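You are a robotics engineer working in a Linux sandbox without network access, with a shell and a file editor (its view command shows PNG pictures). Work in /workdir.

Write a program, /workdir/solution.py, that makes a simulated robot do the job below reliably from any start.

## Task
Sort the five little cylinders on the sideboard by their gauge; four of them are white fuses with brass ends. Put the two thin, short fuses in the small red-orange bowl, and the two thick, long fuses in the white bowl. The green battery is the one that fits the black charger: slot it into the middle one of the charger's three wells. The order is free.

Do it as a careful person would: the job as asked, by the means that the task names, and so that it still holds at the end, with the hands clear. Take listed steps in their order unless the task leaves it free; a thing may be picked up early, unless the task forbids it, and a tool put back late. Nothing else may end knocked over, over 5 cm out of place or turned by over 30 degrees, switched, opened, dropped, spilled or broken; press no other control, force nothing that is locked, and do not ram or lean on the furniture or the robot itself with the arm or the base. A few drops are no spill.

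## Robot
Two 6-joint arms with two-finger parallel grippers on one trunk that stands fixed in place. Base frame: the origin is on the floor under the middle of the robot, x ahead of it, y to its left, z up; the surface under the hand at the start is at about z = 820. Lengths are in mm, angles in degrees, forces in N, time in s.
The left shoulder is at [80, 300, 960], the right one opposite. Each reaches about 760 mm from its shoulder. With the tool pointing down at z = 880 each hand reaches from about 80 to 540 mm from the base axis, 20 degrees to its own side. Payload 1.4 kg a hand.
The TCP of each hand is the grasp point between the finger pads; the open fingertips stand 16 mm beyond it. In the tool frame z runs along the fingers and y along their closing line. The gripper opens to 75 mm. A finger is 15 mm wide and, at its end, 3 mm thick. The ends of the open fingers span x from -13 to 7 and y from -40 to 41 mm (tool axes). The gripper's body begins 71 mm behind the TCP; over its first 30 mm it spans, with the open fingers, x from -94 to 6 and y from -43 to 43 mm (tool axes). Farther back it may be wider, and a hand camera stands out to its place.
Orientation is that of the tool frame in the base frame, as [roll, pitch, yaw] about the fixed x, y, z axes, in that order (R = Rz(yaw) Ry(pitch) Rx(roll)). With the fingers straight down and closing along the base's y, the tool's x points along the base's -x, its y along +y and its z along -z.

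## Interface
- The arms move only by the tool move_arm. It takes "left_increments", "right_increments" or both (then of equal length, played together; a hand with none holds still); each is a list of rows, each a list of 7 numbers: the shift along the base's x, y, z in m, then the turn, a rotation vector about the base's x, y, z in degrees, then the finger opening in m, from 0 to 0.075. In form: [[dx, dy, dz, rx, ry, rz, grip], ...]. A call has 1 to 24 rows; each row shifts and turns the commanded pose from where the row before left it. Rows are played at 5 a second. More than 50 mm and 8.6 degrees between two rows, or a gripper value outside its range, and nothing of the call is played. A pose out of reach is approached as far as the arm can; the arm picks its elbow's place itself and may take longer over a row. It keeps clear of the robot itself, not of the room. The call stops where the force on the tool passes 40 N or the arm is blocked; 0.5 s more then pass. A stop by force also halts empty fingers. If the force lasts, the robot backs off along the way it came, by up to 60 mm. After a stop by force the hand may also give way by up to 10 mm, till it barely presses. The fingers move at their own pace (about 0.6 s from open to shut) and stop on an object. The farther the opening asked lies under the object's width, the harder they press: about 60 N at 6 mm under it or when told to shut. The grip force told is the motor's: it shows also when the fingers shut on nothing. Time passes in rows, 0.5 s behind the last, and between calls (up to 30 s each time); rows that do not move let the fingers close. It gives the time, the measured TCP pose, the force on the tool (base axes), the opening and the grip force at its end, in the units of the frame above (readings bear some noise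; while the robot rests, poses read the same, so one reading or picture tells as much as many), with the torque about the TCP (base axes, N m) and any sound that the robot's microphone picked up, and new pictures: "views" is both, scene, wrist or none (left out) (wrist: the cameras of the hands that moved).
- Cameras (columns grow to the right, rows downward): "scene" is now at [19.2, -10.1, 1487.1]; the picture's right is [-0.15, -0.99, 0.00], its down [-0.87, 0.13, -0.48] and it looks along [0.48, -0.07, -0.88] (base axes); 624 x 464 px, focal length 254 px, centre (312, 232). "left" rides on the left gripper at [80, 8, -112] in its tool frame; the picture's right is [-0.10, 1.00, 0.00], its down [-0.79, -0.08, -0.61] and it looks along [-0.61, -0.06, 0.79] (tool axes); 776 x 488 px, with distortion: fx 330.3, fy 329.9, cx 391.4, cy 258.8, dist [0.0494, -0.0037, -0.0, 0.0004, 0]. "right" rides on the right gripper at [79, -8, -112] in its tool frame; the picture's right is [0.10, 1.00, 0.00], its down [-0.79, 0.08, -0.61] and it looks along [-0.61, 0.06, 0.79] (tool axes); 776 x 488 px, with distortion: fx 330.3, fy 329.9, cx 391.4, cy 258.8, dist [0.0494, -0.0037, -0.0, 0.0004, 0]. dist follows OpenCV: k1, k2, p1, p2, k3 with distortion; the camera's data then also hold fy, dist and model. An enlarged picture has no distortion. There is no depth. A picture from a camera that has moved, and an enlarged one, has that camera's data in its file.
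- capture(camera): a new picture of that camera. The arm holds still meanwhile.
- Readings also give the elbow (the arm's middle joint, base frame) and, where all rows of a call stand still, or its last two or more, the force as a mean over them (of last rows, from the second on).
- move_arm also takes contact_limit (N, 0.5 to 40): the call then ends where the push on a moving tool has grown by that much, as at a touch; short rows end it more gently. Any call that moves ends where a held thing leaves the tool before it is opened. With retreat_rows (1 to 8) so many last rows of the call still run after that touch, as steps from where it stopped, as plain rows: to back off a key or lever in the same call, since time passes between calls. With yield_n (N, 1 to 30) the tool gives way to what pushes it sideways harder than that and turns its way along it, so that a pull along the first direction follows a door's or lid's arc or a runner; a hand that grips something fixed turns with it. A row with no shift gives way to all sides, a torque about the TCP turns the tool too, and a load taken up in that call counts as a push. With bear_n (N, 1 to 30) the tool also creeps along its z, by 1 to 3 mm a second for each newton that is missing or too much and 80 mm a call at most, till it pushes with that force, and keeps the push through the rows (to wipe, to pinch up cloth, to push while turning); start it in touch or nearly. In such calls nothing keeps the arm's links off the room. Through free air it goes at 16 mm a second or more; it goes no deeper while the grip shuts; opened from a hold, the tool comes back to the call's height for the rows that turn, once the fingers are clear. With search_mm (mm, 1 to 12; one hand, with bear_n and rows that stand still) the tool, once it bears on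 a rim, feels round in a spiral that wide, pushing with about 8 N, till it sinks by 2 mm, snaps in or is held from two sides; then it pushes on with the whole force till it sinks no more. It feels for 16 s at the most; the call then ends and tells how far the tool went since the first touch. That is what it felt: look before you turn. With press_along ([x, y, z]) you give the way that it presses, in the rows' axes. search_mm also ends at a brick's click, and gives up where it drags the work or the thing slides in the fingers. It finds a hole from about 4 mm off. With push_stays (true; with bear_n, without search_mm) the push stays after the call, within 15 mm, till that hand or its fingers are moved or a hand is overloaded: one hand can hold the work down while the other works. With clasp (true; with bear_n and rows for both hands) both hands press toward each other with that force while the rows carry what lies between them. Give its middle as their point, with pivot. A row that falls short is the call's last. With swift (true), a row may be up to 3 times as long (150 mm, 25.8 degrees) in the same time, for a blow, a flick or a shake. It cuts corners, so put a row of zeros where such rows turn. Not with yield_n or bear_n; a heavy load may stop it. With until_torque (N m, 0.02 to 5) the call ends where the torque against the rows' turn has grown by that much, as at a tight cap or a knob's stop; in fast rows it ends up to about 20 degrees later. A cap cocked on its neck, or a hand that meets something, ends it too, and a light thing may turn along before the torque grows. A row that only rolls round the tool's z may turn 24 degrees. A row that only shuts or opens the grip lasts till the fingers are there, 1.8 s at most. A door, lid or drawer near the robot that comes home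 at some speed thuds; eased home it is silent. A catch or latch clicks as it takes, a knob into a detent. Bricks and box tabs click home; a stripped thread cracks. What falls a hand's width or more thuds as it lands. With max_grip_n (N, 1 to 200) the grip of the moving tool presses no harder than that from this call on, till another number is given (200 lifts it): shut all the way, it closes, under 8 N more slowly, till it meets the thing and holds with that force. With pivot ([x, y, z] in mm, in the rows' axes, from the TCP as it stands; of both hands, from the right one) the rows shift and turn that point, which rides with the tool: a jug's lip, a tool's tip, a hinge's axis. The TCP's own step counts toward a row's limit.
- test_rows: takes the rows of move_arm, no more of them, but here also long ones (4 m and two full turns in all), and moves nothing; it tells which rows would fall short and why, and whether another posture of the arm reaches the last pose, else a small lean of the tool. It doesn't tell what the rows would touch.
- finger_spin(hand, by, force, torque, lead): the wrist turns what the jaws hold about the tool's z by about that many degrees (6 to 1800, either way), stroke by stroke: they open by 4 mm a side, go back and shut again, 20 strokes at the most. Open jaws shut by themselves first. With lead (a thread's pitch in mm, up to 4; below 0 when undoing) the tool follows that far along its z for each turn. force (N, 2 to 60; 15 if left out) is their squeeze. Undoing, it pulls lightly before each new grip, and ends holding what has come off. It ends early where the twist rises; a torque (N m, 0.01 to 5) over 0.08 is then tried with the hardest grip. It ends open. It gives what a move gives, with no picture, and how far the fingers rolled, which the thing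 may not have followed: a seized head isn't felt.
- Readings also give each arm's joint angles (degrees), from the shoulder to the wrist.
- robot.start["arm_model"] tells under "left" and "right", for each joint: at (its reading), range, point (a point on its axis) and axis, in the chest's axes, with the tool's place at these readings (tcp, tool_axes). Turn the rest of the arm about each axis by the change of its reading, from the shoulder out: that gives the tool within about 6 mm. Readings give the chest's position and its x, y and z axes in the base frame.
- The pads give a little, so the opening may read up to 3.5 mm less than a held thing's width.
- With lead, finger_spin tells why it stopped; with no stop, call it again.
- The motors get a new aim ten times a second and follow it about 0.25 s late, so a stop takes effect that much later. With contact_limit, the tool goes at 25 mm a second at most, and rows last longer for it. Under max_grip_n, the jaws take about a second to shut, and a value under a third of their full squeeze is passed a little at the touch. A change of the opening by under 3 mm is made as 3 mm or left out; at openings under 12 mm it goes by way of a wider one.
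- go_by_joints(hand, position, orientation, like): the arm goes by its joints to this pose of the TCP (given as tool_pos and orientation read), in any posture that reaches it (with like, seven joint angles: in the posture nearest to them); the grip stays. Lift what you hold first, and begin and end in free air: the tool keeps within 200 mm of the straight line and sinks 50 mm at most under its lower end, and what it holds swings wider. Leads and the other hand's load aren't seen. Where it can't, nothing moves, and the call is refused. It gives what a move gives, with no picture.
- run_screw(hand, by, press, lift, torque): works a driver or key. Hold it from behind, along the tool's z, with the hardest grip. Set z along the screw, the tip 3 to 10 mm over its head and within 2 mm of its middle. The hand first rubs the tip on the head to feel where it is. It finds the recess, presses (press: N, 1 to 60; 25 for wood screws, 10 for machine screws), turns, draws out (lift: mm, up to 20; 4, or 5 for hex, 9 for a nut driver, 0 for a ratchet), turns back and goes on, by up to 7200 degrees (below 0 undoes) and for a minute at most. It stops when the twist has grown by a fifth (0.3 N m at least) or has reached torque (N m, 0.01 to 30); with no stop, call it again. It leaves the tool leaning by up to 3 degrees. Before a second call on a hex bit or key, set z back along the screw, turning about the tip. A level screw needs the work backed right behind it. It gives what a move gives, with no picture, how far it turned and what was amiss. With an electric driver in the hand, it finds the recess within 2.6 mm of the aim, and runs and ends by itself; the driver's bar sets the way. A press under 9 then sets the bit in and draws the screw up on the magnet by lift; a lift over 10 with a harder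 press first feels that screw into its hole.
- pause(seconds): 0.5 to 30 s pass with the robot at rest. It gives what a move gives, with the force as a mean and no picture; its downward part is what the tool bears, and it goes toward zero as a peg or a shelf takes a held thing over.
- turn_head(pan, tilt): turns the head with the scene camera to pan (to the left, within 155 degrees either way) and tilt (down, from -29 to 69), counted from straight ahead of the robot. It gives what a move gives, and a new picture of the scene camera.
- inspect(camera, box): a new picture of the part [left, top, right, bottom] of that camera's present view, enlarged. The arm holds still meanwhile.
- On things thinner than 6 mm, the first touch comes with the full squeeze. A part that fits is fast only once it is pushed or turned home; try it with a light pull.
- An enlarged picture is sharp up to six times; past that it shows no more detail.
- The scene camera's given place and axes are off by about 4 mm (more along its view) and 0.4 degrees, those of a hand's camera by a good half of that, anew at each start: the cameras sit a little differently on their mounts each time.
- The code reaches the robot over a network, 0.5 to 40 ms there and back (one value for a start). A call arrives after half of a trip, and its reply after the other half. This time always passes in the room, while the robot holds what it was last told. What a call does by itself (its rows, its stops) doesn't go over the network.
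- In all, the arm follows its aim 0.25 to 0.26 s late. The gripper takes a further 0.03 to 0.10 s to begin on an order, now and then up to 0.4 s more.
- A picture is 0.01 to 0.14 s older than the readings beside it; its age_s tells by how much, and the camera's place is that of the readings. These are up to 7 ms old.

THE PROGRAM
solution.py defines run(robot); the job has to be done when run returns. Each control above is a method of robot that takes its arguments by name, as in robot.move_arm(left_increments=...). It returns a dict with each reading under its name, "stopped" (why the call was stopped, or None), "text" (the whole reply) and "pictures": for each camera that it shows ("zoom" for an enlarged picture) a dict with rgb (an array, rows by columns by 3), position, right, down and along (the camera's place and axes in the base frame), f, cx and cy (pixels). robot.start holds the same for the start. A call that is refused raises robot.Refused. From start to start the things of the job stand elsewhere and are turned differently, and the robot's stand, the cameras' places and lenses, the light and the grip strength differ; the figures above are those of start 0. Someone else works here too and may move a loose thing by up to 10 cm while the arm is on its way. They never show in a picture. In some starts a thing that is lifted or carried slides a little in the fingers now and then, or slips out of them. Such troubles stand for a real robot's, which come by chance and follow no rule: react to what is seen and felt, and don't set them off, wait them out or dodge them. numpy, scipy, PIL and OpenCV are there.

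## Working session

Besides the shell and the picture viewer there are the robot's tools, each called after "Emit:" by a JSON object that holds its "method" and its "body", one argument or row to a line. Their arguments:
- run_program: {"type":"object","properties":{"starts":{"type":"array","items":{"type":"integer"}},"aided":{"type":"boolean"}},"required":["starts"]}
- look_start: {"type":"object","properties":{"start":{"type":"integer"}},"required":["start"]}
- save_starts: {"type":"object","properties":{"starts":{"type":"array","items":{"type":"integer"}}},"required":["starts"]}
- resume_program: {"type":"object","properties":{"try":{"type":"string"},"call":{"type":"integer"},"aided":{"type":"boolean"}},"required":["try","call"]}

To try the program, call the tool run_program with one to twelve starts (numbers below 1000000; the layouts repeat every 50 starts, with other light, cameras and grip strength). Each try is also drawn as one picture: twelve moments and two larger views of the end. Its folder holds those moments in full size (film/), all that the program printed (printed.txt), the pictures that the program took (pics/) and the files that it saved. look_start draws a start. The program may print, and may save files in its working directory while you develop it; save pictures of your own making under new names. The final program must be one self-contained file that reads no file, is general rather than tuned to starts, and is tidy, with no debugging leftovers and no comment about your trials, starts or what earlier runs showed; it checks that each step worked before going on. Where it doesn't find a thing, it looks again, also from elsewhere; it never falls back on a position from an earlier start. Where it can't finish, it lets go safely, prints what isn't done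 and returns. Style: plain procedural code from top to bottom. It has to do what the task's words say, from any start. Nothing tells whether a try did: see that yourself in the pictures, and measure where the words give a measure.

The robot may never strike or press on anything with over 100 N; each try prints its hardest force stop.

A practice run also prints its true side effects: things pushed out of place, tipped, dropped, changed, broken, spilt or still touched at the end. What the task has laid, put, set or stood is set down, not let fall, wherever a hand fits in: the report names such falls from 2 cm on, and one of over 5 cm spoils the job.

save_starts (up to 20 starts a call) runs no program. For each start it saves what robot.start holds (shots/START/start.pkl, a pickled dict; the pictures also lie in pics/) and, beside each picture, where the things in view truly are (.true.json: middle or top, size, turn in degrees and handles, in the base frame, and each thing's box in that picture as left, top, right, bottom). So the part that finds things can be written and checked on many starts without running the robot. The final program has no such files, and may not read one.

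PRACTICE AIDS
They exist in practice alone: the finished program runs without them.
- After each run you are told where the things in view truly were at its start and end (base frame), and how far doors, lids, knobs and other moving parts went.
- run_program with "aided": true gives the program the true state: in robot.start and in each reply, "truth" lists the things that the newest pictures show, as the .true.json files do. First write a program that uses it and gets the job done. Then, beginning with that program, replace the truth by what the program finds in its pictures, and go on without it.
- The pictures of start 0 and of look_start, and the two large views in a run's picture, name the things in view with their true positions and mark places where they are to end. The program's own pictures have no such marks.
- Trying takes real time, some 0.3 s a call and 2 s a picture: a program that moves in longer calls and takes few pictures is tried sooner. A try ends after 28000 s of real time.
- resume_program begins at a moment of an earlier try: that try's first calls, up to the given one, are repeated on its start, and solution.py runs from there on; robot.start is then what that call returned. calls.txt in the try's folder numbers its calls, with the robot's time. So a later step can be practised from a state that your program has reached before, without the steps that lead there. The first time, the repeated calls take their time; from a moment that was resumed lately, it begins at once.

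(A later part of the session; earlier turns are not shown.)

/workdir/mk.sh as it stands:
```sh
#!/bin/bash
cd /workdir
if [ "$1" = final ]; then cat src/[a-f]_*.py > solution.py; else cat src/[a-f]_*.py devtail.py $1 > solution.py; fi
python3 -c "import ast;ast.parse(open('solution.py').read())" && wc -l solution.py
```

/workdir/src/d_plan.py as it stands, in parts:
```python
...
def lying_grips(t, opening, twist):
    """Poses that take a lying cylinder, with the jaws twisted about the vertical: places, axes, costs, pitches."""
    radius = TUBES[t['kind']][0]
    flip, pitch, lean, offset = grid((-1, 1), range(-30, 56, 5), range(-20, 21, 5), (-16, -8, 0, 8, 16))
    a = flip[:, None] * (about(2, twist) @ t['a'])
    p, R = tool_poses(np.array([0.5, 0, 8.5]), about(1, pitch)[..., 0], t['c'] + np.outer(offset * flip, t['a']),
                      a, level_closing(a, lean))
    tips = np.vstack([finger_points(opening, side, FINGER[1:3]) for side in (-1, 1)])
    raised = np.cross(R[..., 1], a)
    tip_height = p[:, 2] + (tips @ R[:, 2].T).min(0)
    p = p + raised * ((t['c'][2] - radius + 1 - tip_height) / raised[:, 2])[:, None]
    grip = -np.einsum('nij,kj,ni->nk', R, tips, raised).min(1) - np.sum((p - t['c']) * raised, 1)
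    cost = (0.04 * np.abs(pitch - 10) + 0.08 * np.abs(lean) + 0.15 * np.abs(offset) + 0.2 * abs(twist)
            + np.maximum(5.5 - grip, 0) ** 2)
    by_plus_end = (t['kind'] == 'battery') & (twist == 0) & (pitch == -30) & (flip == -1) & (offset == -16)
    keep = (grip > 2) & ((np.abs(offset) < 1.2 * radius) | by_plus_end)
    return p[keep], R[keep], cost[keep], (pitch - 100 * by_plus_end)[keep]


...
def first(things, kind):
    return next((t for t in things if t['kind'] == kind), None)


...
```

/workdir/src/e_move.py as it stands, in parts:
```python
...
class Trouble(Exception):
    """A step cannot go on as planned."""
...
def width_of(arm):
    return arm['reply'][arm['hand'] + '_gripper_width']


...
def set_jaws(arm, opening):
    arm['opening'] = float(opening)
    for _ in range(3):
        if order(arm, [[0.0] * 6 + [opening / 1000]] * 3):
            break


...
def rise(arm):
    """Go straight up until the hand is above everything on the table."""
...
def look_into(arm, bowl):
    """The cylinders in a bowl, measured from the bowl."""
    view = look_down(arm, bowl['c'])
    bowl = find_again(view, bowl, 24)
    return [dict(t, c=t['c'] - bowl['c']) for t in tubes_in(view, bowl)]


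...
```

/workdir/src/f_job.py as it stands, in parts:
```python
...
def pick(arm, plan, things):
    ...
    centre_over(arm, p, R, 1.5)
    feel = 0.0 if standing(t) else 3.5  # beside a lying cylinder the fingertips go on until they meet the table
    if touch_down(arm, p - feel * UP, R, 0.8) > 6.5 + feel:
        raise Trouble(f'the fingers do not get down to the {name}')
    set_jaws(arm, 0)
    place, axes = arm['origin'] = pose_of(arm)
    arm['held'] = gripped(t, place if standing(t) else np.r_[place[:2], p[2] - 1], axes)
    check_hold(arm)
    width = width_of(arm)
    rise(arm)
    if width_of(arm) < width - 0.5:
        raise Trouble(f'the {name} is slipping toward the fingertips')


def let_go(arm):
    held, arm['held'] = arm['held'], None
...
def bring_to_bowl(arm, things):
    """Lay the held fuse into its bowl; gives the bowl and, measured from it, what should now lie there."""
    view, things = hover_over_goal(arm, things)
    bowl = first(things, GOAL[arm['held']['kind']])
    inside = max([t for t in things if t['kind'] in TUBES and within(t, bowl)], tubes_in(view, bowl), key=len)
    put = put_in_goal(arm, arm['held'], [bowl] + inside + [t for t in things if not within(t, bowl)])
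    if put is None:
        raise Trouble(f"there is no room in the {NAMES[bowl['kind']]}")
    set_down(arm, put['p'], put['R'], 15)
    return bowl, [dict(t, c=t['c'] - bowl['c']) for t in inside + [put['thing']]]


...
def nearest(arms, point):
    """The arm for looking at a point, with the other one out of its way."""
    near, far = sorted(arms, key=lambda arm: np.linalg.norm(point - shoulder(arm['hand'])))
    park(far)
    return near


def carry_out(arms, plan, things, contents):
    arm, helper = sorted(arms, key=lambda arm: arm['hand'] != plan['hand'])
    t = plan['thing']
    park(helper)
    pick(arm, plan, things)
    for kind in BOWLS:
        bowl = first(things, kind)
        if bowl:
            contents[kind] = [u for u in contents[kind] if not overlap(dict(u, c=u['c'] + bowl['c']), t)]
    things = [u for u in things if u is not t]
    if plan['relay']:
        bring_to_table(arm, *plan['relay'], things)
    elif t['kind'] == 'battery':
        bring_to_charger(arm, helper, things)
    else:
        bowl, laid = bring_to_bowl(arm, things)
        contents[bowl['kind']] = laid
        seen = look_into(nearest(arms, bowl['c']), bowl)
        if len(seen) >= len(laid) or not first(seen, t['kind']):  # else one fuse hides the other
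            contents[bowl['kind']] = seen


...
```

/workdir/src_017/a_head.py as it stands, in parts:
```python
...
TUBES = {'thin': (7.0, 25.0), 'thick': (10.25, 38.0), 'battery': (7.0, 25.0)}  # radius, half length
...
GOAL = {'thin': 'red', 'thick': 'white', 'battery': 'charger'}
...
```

```bash
cd /workdir && python3 - <<'E'
def sub(f,a,b):
    s=open(f).read();assert s.count(a)==1,(f,a,s.count(a));open(f,'w').write(s.replace(a,b))
d='src/d_plan.py';e='src/e_move.py';f='src/f_job.py'
sub(d,"+ np.maximum(5.5 - grip, 0) ** 2)","+ 50 * np.maximum(0.78 - grip / radius, 0) ** 2)")
sub(f,'''    width = width_of(arm)
    rise(arm)
''','''    width = width_of(arm)
    if width > 2 * TUBES[t['kind']][0] + 2:
        arm['held'] = None
        set_jaws(arm, plan['opening'])
        raise Trouble(f'what the fingers meet is too wide for the {name}')
    rise(arm)
''')
sub(f,'''    return bowl, [dict(t, c=t['c'] - bowl['c']) for t in inside + [put['thing']]]
''','''    return bowl, [dict(t, c=t['c'] - bowl['c']) for t in inside + [put['thing']] if GOAL[t['kind']] == bowl['kind']]
''')
sub(f,'''        seen = look_into(nearest(arms, bowl['c']), bowl)
        if len(seen) >= len(laid) or not first(seen, t['kind']):  # else one fuse hides the other
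''','''        seen = [u for u in look_into(nearest(arms, bowl['c']), bowl) if u['kind'] == t['kind']]
        if not 0 < len(seen) < len(laid):  # else one fuse hides the other
''')
E
cat lay.py; (python3 lay.py 0 15 > l0.txt 2>&1 & python3 lay.py 15 30 > l1.txt 2>&1; wait); cat l0.txt l1.txt | cut -c1-200
```

```text
from dv import *
def from_truth(T):
    out=[]
    for t in T:
        n=t['name'];c=np.array(t.get('centre',t.get('top')),float)
        if 'fuse' in n:
            k='thin' if '30' in n else 'thick';c[2]=820+TUBES[k][0];out.append(thing(k,c,heading(t['yaw']+90.)))
        elif n=='rechargeable battery': out.append(thing('battery',c))
        elif 'bowl' in n: c[2]=820;out.append(thing('red' if 'salsa' in n else 'white',c))
        elif 'well' in n: c[2]=856;out.append(thing('charger',c,[1,0,0]))
    return out
def layout(s):
    T={}
    for c in ['scene','left','right']:
        for t in json.load(open(f'shots/{s}/pics/000_{c}.true.json'))['things']: T[(t['name'],tuple(t.get('centre',t.get('top'))))]=t
    return from_truth(T.values())
if __name__=='__main__':
  arms=[{'hand':h,'error':np.zeros(15),'failed':[]} for h in SIDE]
  for s in range(int(sys.argv[1]),int(sys.argv[2])):
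    M=layout(s);t0=time.time()
    if not first(M,'red'): M.append(thing('red',[500,-330,820]))
    if not first(M,'white'): M.append(thing('white',[480,300,820]))
    W=first(M,'charger')['c'];line=[]
    for t in M:
        if t['kind'] in TUBES:
            p=direct_plan(arms,t,M)
            if p is None or p['cost']>12:
                X,Y=grid(np.arange(W[0]-195,W[0]-80,20),range(-100,101,20));S=np.c_[X,Y,0*X+820]
                room=np.min([distance(S+[0,0,10],u) for u in M if u is not t],0)
                S=S[np.argsort(-np.minimum(room,70)+0.2*np.linalg.norm(S-[430,0,820],axis=1))]
                p2=relay_plan(arms,t,M,S,(0,)) or relay_plan(arms,t,M,S,(-45,-30,-15,15,30,45))
                if p is None or (p2 and p2['cost']<p['cost']): p=p2
            line.append(f"{t['kind'][:4]}:"+(f"NONE{t['c'][:2]}{bearing(t['a']):.0f}" if p is None else f"{p['hand'][0]}{'R' if p['relay'] else ''}{p['pitch']:.0f}/{p['cost']:.0f}"))
    print(s,W[:2],' '.join(line),'%.1fs'%(time.time()-t0),flush=True)
0 [650.  20.] thin:r10/2 thin:r10/2 thic:rR15/5 thic:l10/0 batt:r60/3 5.9s
1 [700. -30.] thin:r10/3 thin:r40/5 thic:rR35/22 thic:l20/11 batt:r60/3 1.8s
2 [650. -30.] thin:r10/2 thin:r40/3 thic:l35/1 thic:l25/1 batt:l60/3 1.1s
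3 [700. -80.] thin:r30/3 thin:r45/9 thic:rR20/8 thic:l30/1 batt:r60/3 1.7s
4 [600.  20.] thin:r10/2 thin:r45/5 thic:l45/8 thic:l15/0 batt:l60/3 2.5s
5 [700.  20.] thin:r25/2 thin:r35/3 thic:rR50/18 thic:l10/0 batt:l60/3 2.5s
6 [600.  20.] thin:r25/2 thin:r10/2 thic:l40/8 thic:l10/0 batt:l60/3 2.3s
7 [650. -80.] thin:r30/3 thin:r10/2 thic:r45/6 thic:l35/2 batt:l60/3 1.7s
8 [650. -30.] thin:r10/2 thin:r10/3 thic:rR35/6 thic:l20/1 batt:r60/3 5.2s
9 [650. -30.] thin:r15/2 thin:r10/2 thic:rR15/6 thic:l10/0 batt:l60/3 5.0s
10 [700.  20.] thin:r30/3 thin:lR40/7 thic:l35/2 thic:l25/1 batt:l60/3 3.4s
11 [650.  20.] thin:r10/2 thin:r20/2 thic:l45/7 thic:l25/1 batt:l60/3 3.0s
12 [650.  20.] thin:r20/3 thin:r40/5 thic:l35/10 thic:l10/0 batt:l60/3 1.9s
13 [650. -30.] thin:r10/2 thin:r10/2 thic:rR45/6 thic:l10/0 batt:l60/3 2.7s
14 [700. -30.] thin:r15/2 thin:r25/2 thic:rR30/6 thic:l10/0 batt:r60/4 2.3s
15 [700. -80.] thin:r30/7 thin:r20/2 thic:rR40/6 thic:l35/1 batt:r60/4 3.4s
16 [650. -30.] thin:r20/2 thin:r10/8 thic:rR35/7 thic:l10/0 batt:l60/3 4.5s
17 [600. -30.] thin:r10/2 thin:r10/2 thic:rR20/5 thic:l10/0 batt:l60/3 5.3s
18 [650. -30.] thin:r10/2 thin:r30/3 thic:rR20/5 thic:l10/0 batt:l60/3 2.4s
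19 [700.  20.] thin:r15/2 thin:r45/5 thic:l50/10 thic:l10/0 batt:l60/3 0.8s
20 [600.  20.] thin:r10/2 thin:r25/2 thic:rR10/4 thic:l10/0 batt:l60/3 5.0s
21 [600.  20.] thin:r10/2 thin:l50/8 thic:l20/1 thic:l25/1 batt:l60/3 2.0s
22 [650.  20.] thin:r10/2 thin:r50/7 thic:l35/2 thic:l10/0 batt:l60/3 1.7s
23 [650.  20.] thin:r40/3 thin:r35/3 thic:l30/1 thic:l10/5 batt:l60/3 1.1s
24 [600. -30.] thin:r10/2 thin:r10/2 thic:r35/1 thic:r35/3 batt:l55/3 3.1s
25 [600.  20.] thin:r10/2 thin:r20/2 thic:rR15/5 thic:l10/0 batt:r60/3 4.6s
26 [600.  20.] thin:r10/2 thin:r35/3 thic:l15/0 thic:l10/0 batt:l60/3 1.7s
27 [700.  20.] thin:r30/3 thin:r30/4 thic:rR35/17 thic:l25/10 batt:l60/3 2.8s
28 [650. -30.] thin:r20/2 thin:r20/2 thic:l35/1 thic:l10/0 batt:l60/3 2.3s
29 [600.  20.] thin:r10/2 thin:r10/2 thic:l40/3 thic:l10/1 batt:l60/3 2.4s
```

```bash
cd /workdir && ./mk.sh final && cp -r src src_019
```

```text
1578 solution.py
```

Emit:
{"method": "run_program", "body": {
  "starts": [30,31,32,33,34,35,36,37,38,39]
}}

```text
start 30: the program ran to its end; ended at 407 s after 229 calls; force stops 0; side effects: none; picture: runs/019_start30/film.png
truly, at the start (base frame, mm): 30 A cartridge fuse middle [504.0, -84.0, 827.0], turned -165.0 degrees; salsa bowl middle [453.0, -239.0, 842.0], turned -13.0 degrees; 30 A cartridge fuse middle [474.0, 70.0, 827.0], turned -6.0 degrees; 60 A cartridge fuse middle [564.0, -114.0, 830.0], turned -160.0 degrees; soup bowl middle [515.0, 320.0, 852.0], turned -42.0 degrees; 60 A cartridge fuse middle [417.0, 39.0, 830.0], turned -160.0 degrees; rechargeable battery middle [432.0, -87.0, 845.0], turned -33.0 degrees; charger well 2 top [650.0, -30.0, 832.0], turned -90.0 degrees; key card middle [490.0, 480.0, 821.0], turned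 102.0 degrees; games drawer middle [546.0, -140.0, 713.0], slid to 0.0 (shut 0.0, open 312.0); sideboard top drawer middle [537.0, 367.0, 652.0], slid to 0.0 (shut 0.0, open 312.0); mosquito vaporiser middle [680.0, 190.0, 835.0], turned -90.0 degrees; router middle [730.0, -330.0, 905.0], turned -90.0 degrees; charger switch middle [612.0, -50.0, 863.0], slid to 0.0 (shut 0.0, open 14.0); battery charger middle [640.0, -30.0, 838.0], turned -90.0 degrees; mosquito vaporiser cord middle [793.0, 200.0, 884.0]
truly, at the end (base frame, mm): 30 A cartridge fuse middle [451.0, -226.0, 834.0], turned -82.0 degrees; salsa bowl middle [453.0, -239.0, 842.0], turned -14.0 degrees; 30 A cartridge fuse middle [454.0, -248.0, 834.0], turned -81.0 degrees; 60 A cartridge fuse middle [513.0, 337.0, 844.0], turned -86.0 degrees; soup bowl middle [515.0, 320.0, 852.0], turned -42.0 degrees; 60 A cartridge fuse middle [515.0, 317.0, 839.0], turned -87.0 degrees; rechargeable battery middle [650.0, -29.0, 857.0], turned -17.0 degrees; charger well 2 top [650.0, -30.0, 832.0], turned -90.0 degrees; key card middle [490.0, 480.0, 821.0], turned 102.0 degrees; safe key 1 middle [509.0, -626.0, 970.0], slid to -0.0 (shut 0.0, open 2.0); safe key 4 middle [509.0, -626.0, 938.0], slid to -0.0 (shut 0.0, open 2.0); safe key 7 middle [509.0, -626.0, 906.0], slid to -0.0 (shut 0.0, open 2.0); safe key C middle [509.0, -626.0, 874.0], slid to -0.0 (shut 0.0, open 2.0); safe key 2 middle [509.0, -660.0, 970.0], slid to -0.0 (shut 0.0, open 2.0); safe key 5 middle [509.0, -660.0, 938.0], slid to -0.0 (shut 0.0, open 2.0); safe key 8 middle [509.0, -660.0, 906.0], slid to -0.0 (shut 0.0, open 2.0)
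truly, parts that move: games drawer slides from 0 (shut) to 312 (open) mm: 0 at the start, 0 to 0 on the way, 0 at the end; sideboard top drawer slides from 0 (shut) to 312 (open) mm: 0 at the start, 0 to 0 on the way, 0 at the end; charger switch slides from 0 (shut) to 14 (open) mm: 0 at the start, 0 to 0 on the way, 0 at the end; safe door turns from 0 (shut) to 100 (open) degrees: 0 at the start, 0 to 0 on the way, 0 at the end; bedding drawer slides from 0 (shut) to 312 (open) mm: 0 at the start, 0 to 0 on the way, 0 at the end; torch switch slides from 0 (shut) to 14 (open) mm: 0 at the start, 0 to 0 on the way, 0 at the end; vaporiser switch slides from 0 (shut) to 8 (open) mm: -0 at the start, -0 to -0 on the way, -0 at the end; safe key 1 slides from 0 (shut) to 2 (open) mm: -0 at the start, -0 to -0 on the way, -0 at the end
Done: both thin fuses in the red bowl.
Done: both thick fuses in the white bowl.
Done: the battery in the charger's middle well.

start 31: the program ran to its end; ended at 455 s after 251 calls; force stops 0; side effects: none; picture: runs/019_start31/film.png
truly, at the start (base frame, mm): 30 A cartridge fuse middle [546.0, -216.0, 827.0], turned 70.0 degrees; salsa bowl middle [492.0, -360.0, 842.0], turned 53.0 degrees; 30 A cartridge fuse middle [471.0, -78.0, 827.0], turned 86.0 degrees; 60 A cartridge fuse middle [623.0, -281.0, 830.0], turned -179.0 degrees; soup bowl middle [470.0, 220.0, 852.0], turned -138.0 degrees; 60 A cartridge fuse middle [533.0, -49.0, 830.0], turned -7.0 degrees; rechargeable battery middle [537.0, -257.0, 845.0], turned 1.0 degrees; charger well 2 top [650.0, -80.0, 832.0], turned -90.0 degrees; games drawer middle [546.0, -190.0, 713.0], slid to 0.0 (shut 0.0, open 312.0); charger switch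 middle [612.0, -100.0, 863.0], slid to 0.0 (shut 0.0, open 14.0); sideboard top drawer middle [537.0, 317.0, 652.0], slid to 0.0 (shut 0.0, open 312.0); battery charger middle [640.0, -80.0, 838.0], turned -90.0 degrees; router middle [730.0, -380.0, 905.0], turned -90.0 degrees; vaporiser switch middle [624.0, 140.0, 832.0], slid to -0.0 (shut 0.0, open 8.0); dynamo torch middle [697.0, 381.0, 840.0], turned -100.0 degrees; mosquito vaporiser middle [680.0, 140.0, 835.0], turned -90.0 degrees
truly, at the end (base frame, mm): 30 A cartridge fuse middle [490.0, -366.0, 834.0], turned 89.0 degrees; salsa bowl middle [492.0, -360.0, 842.0], turned 53.0 degrees; 30 A cartridge fuse middle [494.0, -348.0, 834.0], turned -98.0 degrees; 60 A cartridge fuse middle [460.0, 203.0, 844.0], turned 73.0 degrees; soup bowl middle [470.0, 220.0, 852.0], turned -138.0 degrees; 60 A cartridge fuse middle [471.0, 226.0, 840.0], turned 65.0 degrees; rechargeable battery middle [651.0, -79.0, 857.0], turned 15.0 degrees; charger well 2 top [650.0, -80.0, 832.0], turned -90.0 degrees; key card middle [490.0, 430.0, 821.0], turned 102.0 degrees; safe key 1 middle [509.0, -676.0, 970.0], slid to -0.0 (shut 0.0, open 2.0); safe key 4 middle [509.0, -676.0, 938.0], slid to -0.0 (shut 0.0, open 2.0); safe key 7 middle [509.0, -676.0, 906.0], slid to -0.0 (shut 0.0, open 2.0); safe key 5 middle [509.0, -710.0, 938.0], slid to -0.0 (shut 0.0, open 2.0); safe key 8 middle [509.0, -710.0, 906.0], slid to -0.0 (shut 0.0, open 2.0); safe key 0 middle [509.0, -710.0, 874.0], slid to -0.0 (shut 0.0, open 2.0)
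truly, parts that move: games drawer slides from 0 (shut) to 312 (open) mm: 0 at the start, 0 to 0 on the way, 0 at the end; charger switch slides from 0 (shut) to 14 (open) mm: 0 at the start, 0 to 0 on the way, 0 at the end; sideboard top drawer slides from 0 (shut) to 312 (open) mm: 0 at the start, 0 to 0 on the way, 0 at the end; vaporiser switch slides from 0 (shut) to 8 (open) mm: -0 at the start, -0 to -0 on the way, -0 at the end; safe door turns from 0 (shut) to 100 (open) degrees: 0 at the start, 0 to 0 on the way, 0 at the end; torch switch slides from 0 (shut) to 14 (open) mm: 0 at the start, 0 to 0 on the way, 0 at the end; safe key 1 slides from 0 (shut) to 2 (open) mm: -0 at the start, -0 to -0 on the way, -0 at the end; safe key 4 slides from 0 (shut) to 2 (open) mm: -0 at the start, -0 to -0 on the way, -0 at the end
Done: both thin fuses in the red bowl.
Done: both thick fuses in the white bowl.
Done: the battery in the charger's middle well.

start 32: the program ran to its end; ended at 437 s after 255 calls; force stops 0; side effects: none; picture: runs/019_start32/film.png
truly, at the start (base frame, mm): 30 A cartridge fuse middle [465.0, -49.0, 827.0], turned 157.0 degrees; salsa bowl middle [521.0, -237.0, 842.0], turned 122.0 degrees; 30 A cartridge fuse middle [438.0, 60.0, 827.0], turned 99.0 degrees; 60 A cartridge fuse middle [539.0, -77.0, 830.0], turned -130.0 degrees; soup bowl middle [503.0, 306.0, 852.0], turned 44.0 degrees; 60 A cartridge fuse middle [438.0, 115.0, 830.0], turned -89.0 degrees; rechargeable battery middle [540.0, 36.0, 845.0], turned 102.0 degrees; charger well 2 top [650.0, 20.0, 832.0], turned -90.0 degrees; key card middle [490.0, 530.0, 821.0], turned 102.0 degrees; mosquito vaporiser middle [680.0, 240.0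, 835.0], turned -90.0 degrees; sideboard top drawer middle [537.0, 417.0, 652.0], slid to 0.0 (shut 0.0, open 312.0); games drawer middle [546.0, -90.0, 713.0], slid to 0.0 (shut 0.0, open 312.0); router middle [730.0, -280.0, 905.0], turned -90.0 degrees; safe door middle [520.0, -640.0, 942.0], turned to 0.0 degrees (shut 0.0, open 100.0); charger switch middle [612.0, 0.0, 863.0], slid to 0.0 (shut 0.0, open 14.0); battery charger middle [640.0, 20.0, 838.0], turned -90.0 degrees
truly, at the end (base frame, mm): 30 A cartridge fuse middle [523.0, -250.0, 834.0], turned 98.0 degrees; salsa bowl middle [521.0, -237.0, 842.0], turned 122.0 degrees; 30 A cartridge fuse middle [519.0, -225.0, 834.0], turned 101.0 degrees; 60 A cartridge fuse middle [516.0, 216.0, 840.0], turned -100.0 degrees; soup bowl middle [517.0, 223.0, 852.0], turned 39.0 degrees; 60 A cartridge fuse middle [520.0, 242.0, 845.0], turned -109.0 degrees; rechargeable battery middle [650.0, 20.0, 857.0], turned 106.0 degrees; charger well 2 top [650.0, 20.0, 832.0], turned -90.0 degrees; key card middle [490.0, 530.0, 821.0], turned 102.0 degrees; safe key 1 middle [509.0, -576.0, 970.0], slid to -0.0 (shut 0.0, open 2.0); safe key 4 middle [509.0, -576.0, 938.0], slid to -0.0 (shut 0.0, open 2.0); safe key 7 middle [509.0, -576.0, 906.0], slid to -0.0 (shut 0.0, open 2.0); safe key 2 middle [509.0, -610.0, 970.0], slid to -0.0 (shut 0.0, open 2.0); safe key C middle [509.0, -576.0, 874.0], slid to -0.0 (shut 0.0, open 2.0); safe key 5 middle [509.0, -610.0, 938.0], slid to -0.0 (shut 0.0, open 2.0); safe key 8 middle [509.0, -610.0, 906.0], slid to -0.0 (shut 0.0, open 2.0)
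truly, parts that move: sideboard top drawer slides from 0 (shut) to 312 (open) mm: 0 at the start, 0 to 0 on the way, 0 at the end; games drawer slides from 0 (shut) to 312 (open) mm: 0 at the start, 0 to 0 on the way, 0 at the end; safe door turns from 0 (shut) to 100 (open) degrees: 0 at the start, 0 to 0 on the way, 0 at the end; charger switch slides from 0 (shut) to 14 (open) mm: 0 at the start, 0 to 0 on the way, 0 at the end; bedding drawer slides from 0 (shut) to 312 (open) mm: 0 at the start, 0 to 0 on the way, 0 at the end; vaporiser switch slides from 0 (shut) to 8 (open) mm: -0 at the start, -0 to -0 on the way, -0 at the end; safe key 1 slides from 0 (shut) to 2 (open) mm: -0 at the start, -0 to -0 on the way, -0 at the end; safe key 4 slides from 0 (shut) to 2 (open) mm: -0 at the start, -0 to -0 on the way, -0 at the end
Done: both thin fuses in the red bowl.
Done: both thick fuses in the white bowl.
Done: the battery in the charger's middle well.

start 33: the program ran to its end; ended at 461 s after 258 calls; force stops 0; side effects: none; picture: runs/019_start33/film.png
truly, at the start (base frame, mm): 30 A cartridge fuse middle [479.0, -83.0, 827.0], turned 137.0 degrees; salsa bowl middle [540.0, -343.0, 842.0], turned 37.0 degrees; 30 A cartridge fuse middle [494.0, -10.0, 827.0], turned 43.0 degrees; 60 A cartridge fuse middle [534.0, -163.0, 830.0], turned 81.0 degrees; soup bowl middle [498.0, 244.0, 852.0], turned 99.0 degrees; 60 A cartridge fuse middle [468.0, 72.0, 830.0], turned 87.0 degrees; rechargeable battery middle [573.0, -214.0, 845.0], turned -136.0 degrees; charger well 2 top [650.0, -80.0, 832.0], turned -90.0 degrees; key card middle [490.0, 430.0, 821.0], turned 102.0 degrees; games drawer middle [546.0, -190.0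, 713.0], slid to 0.0 (shut 0.0, open 312.0); sideboard top drawer middle [537.0, 317.0, 652.0], slid to 0.0 (shut 0.0, open 312.0); vaporiser switch middle [624.0, 140.0, 832.0], slid to -0.0 (shut 0.0, open 8.0); charger switch middle [612.0, -100.0, 863.0], slid to 0.0 (shut 0.0, open 14.0); dynamo torch middle [697.0, 381.0, 840.0], turned -100.0 degrees; battery charger middle [640.0, -80.0, 838.0], turned -90.0 degrees; mosquito vaporiser middle [680.0, 140.0, 835.0], turned -90.0 degrees
truly, at the end (base frame, mm): 30 A cartridge fuse middle [539.0, -355.0, 834.0], turned 86.0 degrees; salsa bowl middle [540.0, -343.0, 842.0], turned 37.0 degrees; 30 A cartridge fuse middle [541.0, -331.0, 834.0], turned 88.0 degrees; 60 A cartridge fuse middle [496.0, 258.0, 842.0], turned -97.0 degrees; soup bowl middle [498.0, 244.0, 852.0], turned 99.0 degrees; 60 A cartridge fuse middle [497.0, 237.0, 840.0], turned 86.0 degrees; rechargeable battery middle [649.0, -78.0, 857.0], turned -129.0 degrees; charger well 2 top [650.0, -80.0, 832.0], turned -90.0 degrees; key card middle [490.0, 430.0, 821.0], turned 102.0 degrees; safe key 1 middle [509.0, -676.0, 970.0], slid to -0.0 (shut 0.0, open 2.0); safe key 4 middle [509.0, -676.0, 938.0], slid to -0.0 (shut 0.0, open 2.0); safe key 7 middle [509.0, -676.0, 906.0], slid to -0.0 (shut 0.0, open 2.0); safe key C middle [509.0, -676.0, 874.0], slid to -0.0 (shut 0.0, open 2.0); safe key 5 middle [509.0, -710.0, 938.0], slid to -0.0 (shut 0.0, open 2.0); safe key 8 middle [509.0, -710.0, 906.0], slid to -0.0 (shut 0.0, open 2.0); safe key 0 middle [509.0, -710.0, 874.0], slid to -0.0 (shut 0.0, open 2.0)
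truly, parts that move: games drawer slides from 0 (shut) to 312 (open) mm: 0 at the start, 0 to 0 on the way, 0 at the end; sideboard top drawer slides from 0 (shut) to 312 (open) mm: 0 at the start, 0 to 0 on the way, 0 at the end; vaporiser switch slides from 0 (shut) to 8 (open) mm: -0 at the start, -0 to -0 on the way, -0 at the end; charger switch slides from 0 (shut) to 14 (open) mm: 0 at the start, 0 to 0 on the way, 0 at the end; torch switch slides from 0 (shut) to 14 (open) mm: 0 at the start, 0 to 0 on the way, 0 at the end; safe key 1 slides from 0 (shut) to 2 (open) mm: -0 at the start, -0 to -0 on the way, -0 at the end; safe key 4 slides from 0 (shut) to 2 (open) mm: -0 at the start, -0 to -0 on the way, -0 at the end; torch crank turns from 0 (shut) to 360 (open) degrees: -0 at the start, -0 to -0 on the way, -0 at the end
Done: both thin fuses in the red bowl.
Done: both thick fuses in the white bowl.
Done: the battery in the charger's middle well.

start 34: the program ran to its end; ended at 585 s after 306 calls; force stops 0; side effects: none; picture: runs/019_start34/film.png
truly, at the start (base frame, mm): 30 A cartridge fuse middle [476.0, -62.0, 827.0], turned -68.0 degrees; salsa bowl middle [510.0, -370.0, 842.0], turned -139.0 degrees; 30 A cartridge fuse middle [420.0, 154.0, 827.0], turned -141.0 degrees; 60 A cartridge fuse middle [592.0, -164.0, 830.0], turned -89.0 degrees; soup bowl middle [513.0, 282.0, 852.0], turned -75.0 degrees; 60 A cartridge fuse middle [455.0, 100.0, 830.0], turned -80.0 degrees; rechargeable battery middle [423.0, -109.0, 845.0], turned -8.0 degrees; charger well 2 top [650.0, -30.0, 832.0], turned -90.0 degrees; key card middle [490.0, 480.0, 821.0], turned 102.0 degrees; vaporiser switch middle [624.0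, 190.0, 832.0], slid to -0.0 (shut 0.0, open 8.0); games drawer middle [546.0, -140.0, 713.0], slid to 0.0 (shut 0.0, open 312.0); sideboard top drawer middle [537.0, 367.0, 652.0], slid to 0.0 (shut 0.0, open 312.0); mosquito vaporiser middle [680.0, 190.0, 835.0], turned -90.0 degrees; charger switch middle [612.0, -50.0, 863.0], slid to 0.0 (shut 0.0, open 14.0); router middle [730.0, -330.0, 905.0], turned -90.0 degrees; dynamo torch middle [697.0, 431.0, 840.0], turned -100.0 degrees
truly, at the end (base frame, mm): 30 A cartridge fuse middle [506.0, -380.0, 834.0], turned -99.0 degrees; salsa bowl middle [510.0, -370.0, 842.0], turned -139.0 degrees; 30 A cartridge fuse middle [511.0, -359.0, 834.0], turned -97.0 degrees; 60 A cartridge fuse middle [513.0, 294.0, 842.0], turned -91.0 degrees; soup bowl middle [513.0, 282.0, 852.0], turned -75.0 degrees; 60 A cartridge fuse middle [512.0, 273.0, 840.0], turned -91.0 degrees; rechargeable battery middle [651.0, -29.0, 857.0], turned 12.0 degrees; charger well 2 top [650.0, -30.0, 832.0], turned -90.0 degrees; key card middle [490.0, 480.0, 821.0], turned 102.0 degrees; safe key 1 middle [509.0, -626.0, 970.0], slid to -0.0 (shut 0.0, open 2.0); safe key 4 middle [509.0, -626.0, 938.0], slid to -0.0 (shut 0.0, open 2.0); safe key 7 middle [509.0, -626.0, 906.0], slid to -0.0 (shut 0.0, open 2.0); safe key C middle [509.0, -626.0, 874.0], slid to -0.0 (shut 0.0, open 2.0); safe key 2 middle [509.0, -660.0, 970.0], slid to -0.0 (shut 0.0, open 2.0); safe key 5 middle [509.0, -660.0, 938.0], slid to -0.0 (shut 0.0, open 2.0); safe key 8 middle [509.0, -660.0, 906.0], slid to -0.0 (shut 0.0, open 2.0)
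truly, parts that move: vaporiser switch slides from 0 (shut) to 8 (open) mm: -0 at the start, -0 to -0 on the way, -0 at the end; games drawer slides from 0 (shut) to 312 (open) mm: 0 at the start, 0 to 0 on the way, 0 at the end; sideboard top drawer slides from 0 (shut) to 312 (open) mm: 0 at the start, 0 to 0 on the way, 0 at the end; charger switch slides from 0 (shut) to 14 (open) mm: 0 at the start, 0 to 0 on the way, 0 at the end; router switch slides from 0 (shut) to 14 (open) mm: 14 at the start, 14 to 14 on the way, 14 at the end; safe door turns from 0 (shut) to 100 (open) degrees: 0 at the start, 0 to 0 on the way, 0 at the end; bedding drawer slides from 0 (shut) to 312 (open) mm: 0 at the start, 0 to 0 on the way, 0 at the end; torch switch slides from 0 (shut) to 14 (open) mm: 0 at the start, 0 to 0 on the way, 0 at the end
Setback: the thick fuse is not where it was.
Done: both thin fuses in the red bowl.
Done: both thick fuses in the white bowl.
Done: the battery in the charger's middle well.

start 35: the program ran to its end; ended at 600 s after 319 calls; force stops 0; side effects: none; picture: runs/019_start35/film.png
truly, at the start (base frame, mm): 30 A cartridge fuse middle [546.0, -20.0, 827.0], turned 40.0 degrees; salsa bowl middle [573.0, -221.0, 842.0], turned -91.0 degrees; 30 A cartridge fuse middle [464.0, 62.0, 827.0], turned -163.0 degrees; 60 A cartridge fuse middle [564.0, -92.0, 830.0], turned 91.0 degrees; soup bowl middle [538.0, 270.0, 852.0], turned 14.0 degrees; 60 A cartridge fuse middle [423.0, 220.0, 830.0], turned -160.0 degrees; rechargeable battery middle [506.0, -88.0, 845.0], turned -88.0 degrees; charger well 2 top [650.0, 20.0, 832.0], turned -90.0 degrees; key card middle [490.0, 530.0, 821.0], turned 102.0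 degrees; mosquito vaporiser middle [680.0, 240.0, 835.0], turned -90.0 degrees; sideboard top drawer middle [537.0, 417.0, 652.0], slid to 0.0 (shut 0.0, open 312.0); games drawer middle [546.0, -90.0, 713.0], slid to 0.0 (shut 0.0, open 312.0); torch switch middle [656.0, 488.0, 866.0], slid to 0.0 (shut 0.0, open 14.0); router middle [730.0, -280.0, 905.0], turned -90.0 degrees; dynamo torch middle [697.0, 481.0, 840.0], turned -100.0 degrees; safe door middle [520.0, -640.0, 942.0], turned to 0.0 degrees (shut 0.0, open 100.0)
truly, at the end (base frame, mm): 30 A cartridge fuse middle [576.0, -233.0, 834.0], turned 97.0 degrees; salsa bowl middle [573.0, -221.0, 842.0], turned -91.0 degrees; 30 A cartridge fuse middle [568.0, -217.0, 834.0], turned 99.0 degrees; 60 A cartridge fuse middle [537.0, 289.0, 845.0], turned -100.0 degrees; soup bowl middle [538.0, 270.0, 852.0], turned 14.0 degrees; 60 A cartridge fuse middle [537.0, 266.0, 839.0], turned -96.0 degrees; rechargeable battery middle [651.0, 22.0, 857.0], turned -72.0 degrees; charger well 2 top [650.0, 20.0, 832.0], turned -90.0 degrees; key card middle [490.0, 530.0, 821.0], turned 102.0 degrees; safe key 1 middle [509.0, -576.0, 970.0], slid to -0.0 (shut 0.0, open 2.0); safe key 4 middle [509.0, -576.0, 938.0], slid to -0.0 (shut 0.0, open 2.0); safe key 7 middle [509.0, -576.0, 906.0], slid to -0.0 (shut 0.0, open 2.0); safe key 2 middle [509.0, -610.0, 970.0], slid to -0.0 (shut 0.0, open 2.0); safe key C middle [509.0, -576.0, 874.0], slid to -0.0 (shut 0.0, open 2.0); safe key 5 middle [509.0, -610.0, 938.0], slid to -0.0 (shut 0.0, open 2.0); safe key 8 middle [509.0, -610.0, 906.0], slid to -0.0 (shut 0.0, open 2.0)
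truly, parts that move: sideboard top drawer slides from 0 (shut) to 312 (open) mm: 0 at the start, 0 to 0 on the way, 0 at the end; games drawer slides from 0 (shut) to 312 (open) mm: 0 at the start, 0 to 0 on the way, 0 at the end; torch switch slides from 0 (shut) to 14 (open) mm: 0 at the start, 0 to 0 on the way, 0 at the end; safe door turns from 0 (shut) to 100 (open) degrees: 0 at the start, 0 to 0 on the way, 0 at the end; router switch slides from 0 (shut) to 14 (open) mm: 14 at the start, 14 to 14 on the way, 14 at the end; charger switch slides from 0 (shut) to 14 (open) mm: 0 at the start, 0 to 0 on the way, 0 at the end; bedding drawer slides from 0 (shut) to 312 (open) mm: 0 at the start, 0 to 0 on the way, 0 at the end; vaporiser switch slides from 0 (shut) to 8 (open) mm: -0 at the start, -0 to -0 on the way, -0 at the end
Setback: the thick fuse is not where it was.
Done: both thin fuses in the red bowl.
Done: both thick fuses in the white bowl.
Done: the battery in the charger's middle well.

start 36: the program ran to its end; ended at 496 s after 271 calls; force stops 0; side effects: none; picture: runs/019_start36/film.png
truly, at the start (base frame, mm): 30 A cartridge fuse middle [472.0, -222.0, 827.0], turned 94.0 degrees; salsa bowl middle [620.0, -280.0, 842.0], turned -109.0 degrees; 30 A cartridge fuse middle [597.0, -159.0, 827.0], turned -55.0 degrees; 60 A cartridge fuse middle [599.0, -102.0, 830.0], turned 85.0 degrees; soup bowl middle [567.0, 190.0, 852.0], turned -70.0 degrees; 60 A cartridge fuse middle [492.0, 72.0, 830.0], turned 94.0 degrees; rechargeable battery middle [538.0, -70.0, 845.0], turned -120.0 degrees; charger well 2 top [700.0, -80.0, 832.0], turned -90.0 degrees; key card middle [540.0, 430.0, 821.0], turned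 102.0 degrees; games drawer middle [596.0, -190.0, 713.0], slid to 0.0 (shut 0.0, open 312.0); sideboard top drawer middle [587.0, 317.0, 652.0], slid to 0.0 (shut 0.0, open 312.0); vaporiser switch middle [674.0, 140.0, 832.0], slid to -0.0 (shut 0.0, open 8.0); charger switch middle [662.0, -100.0, 863.0], slid to 0.0 (shut 0.0, open 14.0); dynamo torch middle [747.0, 381.0, 840.0], turned -100.0 degrees; battery charger middle [690.0, -80.0, 838.0], turned -90.0 degrees; mosquito vaporiser middle [730.0, 140.0, 835.0], turned -90.0 degrees
truly, at the end (base frame, mm): 30 A cartridge fuse middle [620.0, -267.0, 834.0], turned 95.0 degrees; salsa bowl middle [620.0, -280.0, 842.0], turned -109.0 degrees; 30 A cartridge fuse middle [620.0, -294.0, 834.0], turned -87.0 degrees; 60 A cartridge fuse middle [569.0, 209.0, 845.0], turned 80.0 degrees; soup bowl middle [567.0, 190.0, 852.0], turned -70.0 degrees; 60 A cartridge fuse middle [567.0, 189.0, 839.0], turned 80.0 degrees; rechargeable battery middle [700.0, -82.0, 857.0], turned -127.0 degrees; charger well 2 top [700.0, -80.0, 832.0], turned -90.0 degrees; key card middle [540.0, 430.0, 821.0], turned 102.0 degrees; safe key 1 middle [559.0, -676.0, 970.0], slid to -0.0 (shut 0.0, open 2.0); safe key 4 middle [559.0, -676.0, 938.0], slid to -0.0 (shut 0.0, open 2.0); safe key 7 middle [559.0, -676.0, 906.0], slid to -0.0 (shut 0.0, open 2.0); safe key C middle [559.0, -676.0, 874.0], slid to -0.0 (shut 0.0, open 2.0)
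truly, parts that move: games drawer slides from 0 (shut) to 312 (open) mm: 0 at the start, 0 to 0 on the way, 0 at the end; sideboard top drawer slides from 0 (shut) to 312 (open) mm: 0 at the start, 0 to 0 on the way, 0 at the end; vaporiser switch slides from 0 (shut) to 8 (open) mm: -0 at the start, -0 to -0 on the way, -0 at the end; charger switch slides from 0 (shut) to 14 (open) mm: 0 at the start, 0 to 0 on the way, -0 at the end; router switch slides from 0 (shut) to 14 (open) mm: 14 at the start, 14 to 14 on the way, 14 at the end; safe key 1 slides from 0 (shut) to 2 (open) mm: -0 at the start, -0 to -0 on the way, -0 at the end; safe key 4 slides from 0 (shut) to 2 (open) mm: -0 at the start, -0 to -0 on the way, -0 at the end; torch crank turns from 0 (shut) to 360 (open) degrees: -0 at the start, -0 to -0 on the way, -0 at the end
Setback: the thick fuse is not where it was.
Done: both thin fuses in the red bowl.
Done: both thick fuses in the white bowl.
Done: the battery in the charger's middle well.

start 37: the program ran to its end; ended at 554 s after 317 calls; force stops 0; side effects: none; picture: runs/019_start37/film.png
truly, at the start (base frame, mm): 30 A cartridge fuse middle [604.0, -241.0, 827.0], turned -59.0 degrees; salsa bowl middle [479.0, -335.0, 842.0], turned 75.0 degrees; 30 A cartridge fuse middle [439.0, 23.0, 827.0], turned 2.0 degrees; 60 A cartridge fuse middle [555.0, -166.0, 830.0], turned 148.0 degrees; soup bowl middle [494.0, 228.0, 852.0], turned 43.0 degrees; 60 A cartridge fuse middle [572.0, 70.0, 830.0], turned 108.0 degrees; rechargeable battery middle [470.0, -85.0, 845.0], turned -140.0 degrees; charger well 2 top [650.0, -80.0, 832.0], turned -90.0 degrees; key card middle [490.0, 430.0, 821.0], turned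 102.0 degrees; games drawer middle [546.0, -190.0, 713.0], slid to 0.0 (shut 0.0, open 312.0); sideboard top drawer middle [537.0, 317.0, 652.0], slid to 0.0 (shut 0.0, open 312.0); charger switch middle [612.0, -100.0, 863.0], slid to 0.0 (shut 0.0, open 14.0); dynamo torch middle [697.0, 381.0, 840.0], turned -100.0 degrees; battery charger middle [640.0, -80.0, 838.0], turned -90.0 degrees; mosquito vaporiser middle [680.0, 140.0, 835.0], turned -90.0 degrees; router middle [730.0, -380.0, 905.0], turned -90.0 degrees
truly, at the end (base frame, mm): 30 A cartridge fuse middle [476.0, -347.0, 834.0], turned -100.0 degrees; salsa bowl middle [479.0, -335.0, 842.0], turned 75.0 degrees; 30 A cartridge fuse middle [475.0, -329.0, 834.0], turned -95.0 degrees; 60 A cartridge fuse middle [488.0, 212.0, 843.0], turned 75.0 degrees; soup bowl middle [494.0, 228.0, 852.0], turned 43.0 degrees; 60 A cartridge fuse middle [495.0, 231.0, 840.0], turned 77.0 degrees; rechargeable battery middle [650.0, -81.0, 857.0], turned -147.0 degrees; charger well 2 top [650.0, -80.0, 832.0], turned -90.0 degrees; key card middle [490.0, 430.0, 821.0], turned 102.0 degrees; safe key 1 middle [509.0, -676.0, 970.0], slid to -0.0 (shut 0.0, open 2.0); safe key 4 middle [509.0, -676.0, 938.0], slid to -0.0 (shut 0.0, open 2.0); safe key 7 middle [509.0, -676.0, 906.0], slid to -0.0 (shut 0.0, open 2.0); safe key C middle [509.0, -676.0, 874.0], slid to -0.0 (shut 0.0, open 2.0); safe key 8 middle [509.0, -710.0, 906.0], slid to -0.0 (shut 0.0, open 2.0); safe key 0 middle [509.0, -710.0, 874.0], slid to -0.0 (shut 0.0, open 2.0)
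truly, parts that move: games drawer slides from 0 (shut) to 312 (open) mm: 0 at the start, 0 to 0 on the way, 0 at the end; sideboard top drawer slides from 0 (shut) to 312 (open) mm: 0 at the start, 0 to 0 on the way, 0 at the end; charger switch slides from 0 (shut) to 14 (open) mm: 0 at the start, 0 to 0 on the way, 0 at the end; router switch slides from 0 (shut) to 14 (open) mm: 14 at the start, 14 to 14 on the way, 14 at the end; safe key 3 slides from 0 (shut) to 2 (open) mm: -0 at the start, -0 to -0 on the way, -0 at the end; torch switch slides from 0 (shut) to 14 (open) mm: 0 at the start, 0 to 0 on the way, 0 at the end; vaporiser switch slides from 0 (shut) to 8 (open) mm: -0 at the start, -0 to -0 on the way, -0 at the end; safe key 1 slides from 0 (shut) to 2 (open) mm: -0 at the start, -0 to -0 on the way, -0 at the end
Done: both thin fuses in the red bowl.
Done: both thick fuses in the white bowl.
Done: the battery in the charger's middle well.

start 38: the program ran to its end; ended at 405 s after 230 calls; force stops 0; side effects: none; picture: runs/019_start38/film.png
truly, at the start (base frame, mm): 30 A cartridge fuse middle [562.0, -185.0, 827.0], turned 133.0 degrees; salsa bowl middle [471.0, -395.0, 842.0], turned 1.0 degrees; 30 A cartridge fuse middle [425.0, 78.0, 827.0], turned 18.0 degrees; 60 A cartridge fuse middle [554.0, -76.0, 830.0], turned -154.0 degrees; soup bowl middle [479.0, 261.0, 852.0], turned 142.0 degrees; 60 A cartridge fuse middle [546.0, 20.0, 830.0], turned 127.0 degrees; rechargeable battery middle [421.0, -216.0, 845.0], turned -138.0 degrees; charger well 2 top [650.0, -80.0, 832.0], turned -90.0 degrees; games drawer middle [546.0, -190.0, 713.0], slid to 0.0 (shut 0.0, open 312.0); charger switch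 middle [612.0, -100.0, 863.0], slid to 0.0 (shut 0.0, open 14.0); battery charger middle [640.0, -80.0, 838.0], turned -90.0 degrees; sideboard top drawer middle [537.0, 317.0, 652.0], slid to 0.0 (shut 0.0, open 312.0); router middle [730.0, -380.0, 905.0], turned -90.0 degrees; router switch middle [727.0, -430.0, 869.0], slid to 14.0 (shut 0.0, open 14.0); vaporiser switch middle [624.0, 140.0, 832.0], slid to -0.0 (shut 0.0, open 8.0); dynamo torch middle [697.0, 381.0, 840.0], turned -100.0 degrees
truly, at the end (base frame, mm): 30 A cartridge fuse middle [473.0, -382.0, 834.0], turned -102.0 degrees; salsa bowl middle [471.0, -395.0, 842.0], turned 1.0 degrees; 30 A cartridge fuse middle [469.0, -398.0, 834.0], turned -108.0 degrees; 60 A cartridge fuse middle [478.0, 260.0, 839.0], turned -96.0 degrees; soup bowl middle [479.0, 261.0, 852.0], turned 142.0 degrees; 60 A cartridge fuse middle [479.0, 280.0, 844.0], turned 84.0 degrees; rechargeable battery middle [648.0, -82.0, 857.0], turned -71.0 degrees; charger well 2 top [650.0, -80.0, 832.0], turned -90.0 degrees; key card middle [490.0, 430.0, 821.0], turned 102.0 degrees; safe key 1 middle [509.0, -676.0, 970.0], slid to -0.0 (shut 0.0, open 2.0); safe key 4 middle [509.0, -676.0, 938.0], slid to -0.0 (shut 0.0, open 2.0); safe key 7 middle [509.0, -676.0, 906.0], slid to -0.0 (shut 0.0, open 2.0); safe key C middle [509.0, -676.0, 874.0], slid to -0.0 (shut 0.0, open 2.0); safe key 8 middle [509.0, -710.0, 906.0], slid to -0.0 (shut 0.0, open 2.0); safe key 0 middle [509.0, -710.0, 874.0], slid to -0.0 (shut 0.0, open 2.0)
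truly, parts that move: games drawer slides from 0 (shut) to 312 (open) mm: 0 at the start, 0 to 0 on the way, 0 at the end; charger switch slides from 0 (shut) to 14 (open) mm: 0 at the start, 0 to 0 on the way, 0 at the end; sideboard top drawer slides from 0 (shut) to 312 (open) mm: 0 at the start, 0 to 0 on the way, 0 at the end; router switch slides from 0 (shut) to 14 (open) mm: 14 at the start, 14 to 14 on the way, 14 at the end; vaporiser switch slides from 0 (shut) to 8 (open) mm: -0 at the start, -0 to -0 on the way, -0 at the end; torch switch slides from 0 (shut) to 14 (open) mm: 0 at the start, 0 to 0 on the way, 0 at the end; safe key 1 slides from 0 (shut) to 2 (open) mm: -0 at the start, -0 to -0 on the way, -0 at the end; safe key 4 slides from 0 (shut) to 2 (open) mm: -0 at the start, -0 to -0 on the way, -0 at the end
Done: both thin fuses in the red bowl.
Done: both thick fuses in the white bowl.
Done: the battery in the charger's middle well.

start 39: the program ran to its end; ended at 485 s after 261 calls; force stops 0; side effects: none; picture: runs/019_start39/film.png
truly, at the start (base frame, mm): 30 A cartridge fuse middle [600.0, -115.0, 827.0], turned 11.0 degrees; salsa bowl middle [555.0, -320.0, 842.0], turned -141.0 degrees; 30 A cartridge fuse middle [543.0, 55.0, 827.0], turned -7.0 degrees; 60 A cartridge fuse middle [630.0, -207.0, 830.0], turned 91.0 degrees; soup bowl middle [554.0, 270.0, 852.0], turned 146.0 degrees; 60 A cartridge fuse middle [481.0, 122.0, 830.0], turned 110.0 degrees; rechargeable battery middle [606.0, -23.0, 845.0], turned -55.0 degrees; charger well 2 top [700.0, -30.0, 832.0], turned -90.0 degrees; key card middle [540.0, 480.0, 821.0], turned 102.0 degrees; vaporiser switch middle [674.0, 190.0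, 832.0], slid to -0.0 (shut 0.0, open 8.0); games drawer middle [596.0, -140.0, 713.0], slid to 0.0 (shut 0.0, open 312.0); sideboard top drawer middle [587.0, 367.0, 652.0], slid to 0.0 (shut 0.0, open 312.0); mosquito vaporiser middle [730.0, 190.0, 835.0], turned -90.0 degrees; charger switch middle [662.0, -50.0, 863.0], slid to 0.0 (shut 0.0, open 14.0); router middle [780.0, -330.0, 905.0], turned -90.0 degrees; dynamo torch middle [747.0, 431.0, 840.0], turned -100.0 degrees
truly, at the end (base frame, mm): 30 A cartridge fuse middle [556.0, -307.0, 834.0], turned 89.0 degrees; salsa bowl middle [555.0, -320.0, 842.0], turned -141.0 degrees; 30 A cartridge fuse middle [557.0, -333.0, 834.0], turned -80.0 degrees; 60 A cartridge fuse middle [553.0, 289.0, 844.0], turned 85.0 degrees; soup bowl middle [554.0, 270.0, 852.0], turned 146.0 degrees; 60 A cartridge fuse middle [553.0, 266.0, 840.0], turned 90.0 degrees; rechargeable battery middle [700.0, -29.0, 857.0], turned -59.0 degrees; charger well 2 top [700.0, -30.0, 832.0], turned -90.0 degrees; key card middle [540.0, 480.0, 821.0], turned 102.0 degrees; safe key 1 middle [559.0, -626.0, 970.0], slid to -0.0 (shut 0.0, open 2.0); safe key 4 middle [559.0, -626.0, 938.0], slid to -0.0 (shut 0.0, open 2.0); safe key 7 middle [559.0, -626.0, 906.0], slid to -0.0 (shut 0.0, open 2.0); safe key C middle [559.0, -626.0, 874.0], slid to -0.0 (shut 0.0, open 2.0); safe key 2 middle [559.0, -660.0, 970.0], slid to -0.0 (shut 0.0, open 2.0); safe key 8 middle [559.0, -660.0, 906.0], slid to -0.0 (shut 0.0, open 2.0); safe key 0 middle [559.0, -660.0, 874.0], slid to -0.0 (shut 0.0, open 2.0)
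truly, parts that move: vaporiser switch slides from 0 (shut) to 8 (open) mm: -0 at the start, -0 to -0 on the way, -0 at the end; games drawer slides from 0 (shut) to 312 (open) mm: 0 at the start, 0 to 0 on the way, 0 at the end; sideboard top drawer slides from 0 (shut) to 312 (open) mm: 0 at the start, 0 to 0 on the way, 0 at the end; charger switch slides from 0 (shut) to 14 (open) mm: 0 at the start, 0 to 0 on the way, -0 at the end; safe door turns from 0 (shut) to 100 (open) degrees: 0 at the start, 0 to 0 on the way, 0 at the end; bedding drawer slides from 0 (shut) to 312 (open) mm: 0 at the start, 0 to 0 on the way, 0 at the end; safe key 1 slides from 0 (shut) to 2 (open) mm: -0 at the start, -0 to -0 on the way, -0 at the end; safe key 4 slides from 0 (shut) to 2 (open) mm: -0 at the start, -0 to -0 on the way, -0 at the end
Done: both thin fuses in the red bowl.
Done: both thick fuses in the white bowl.
Done: the battery in the charger's middle well.
```

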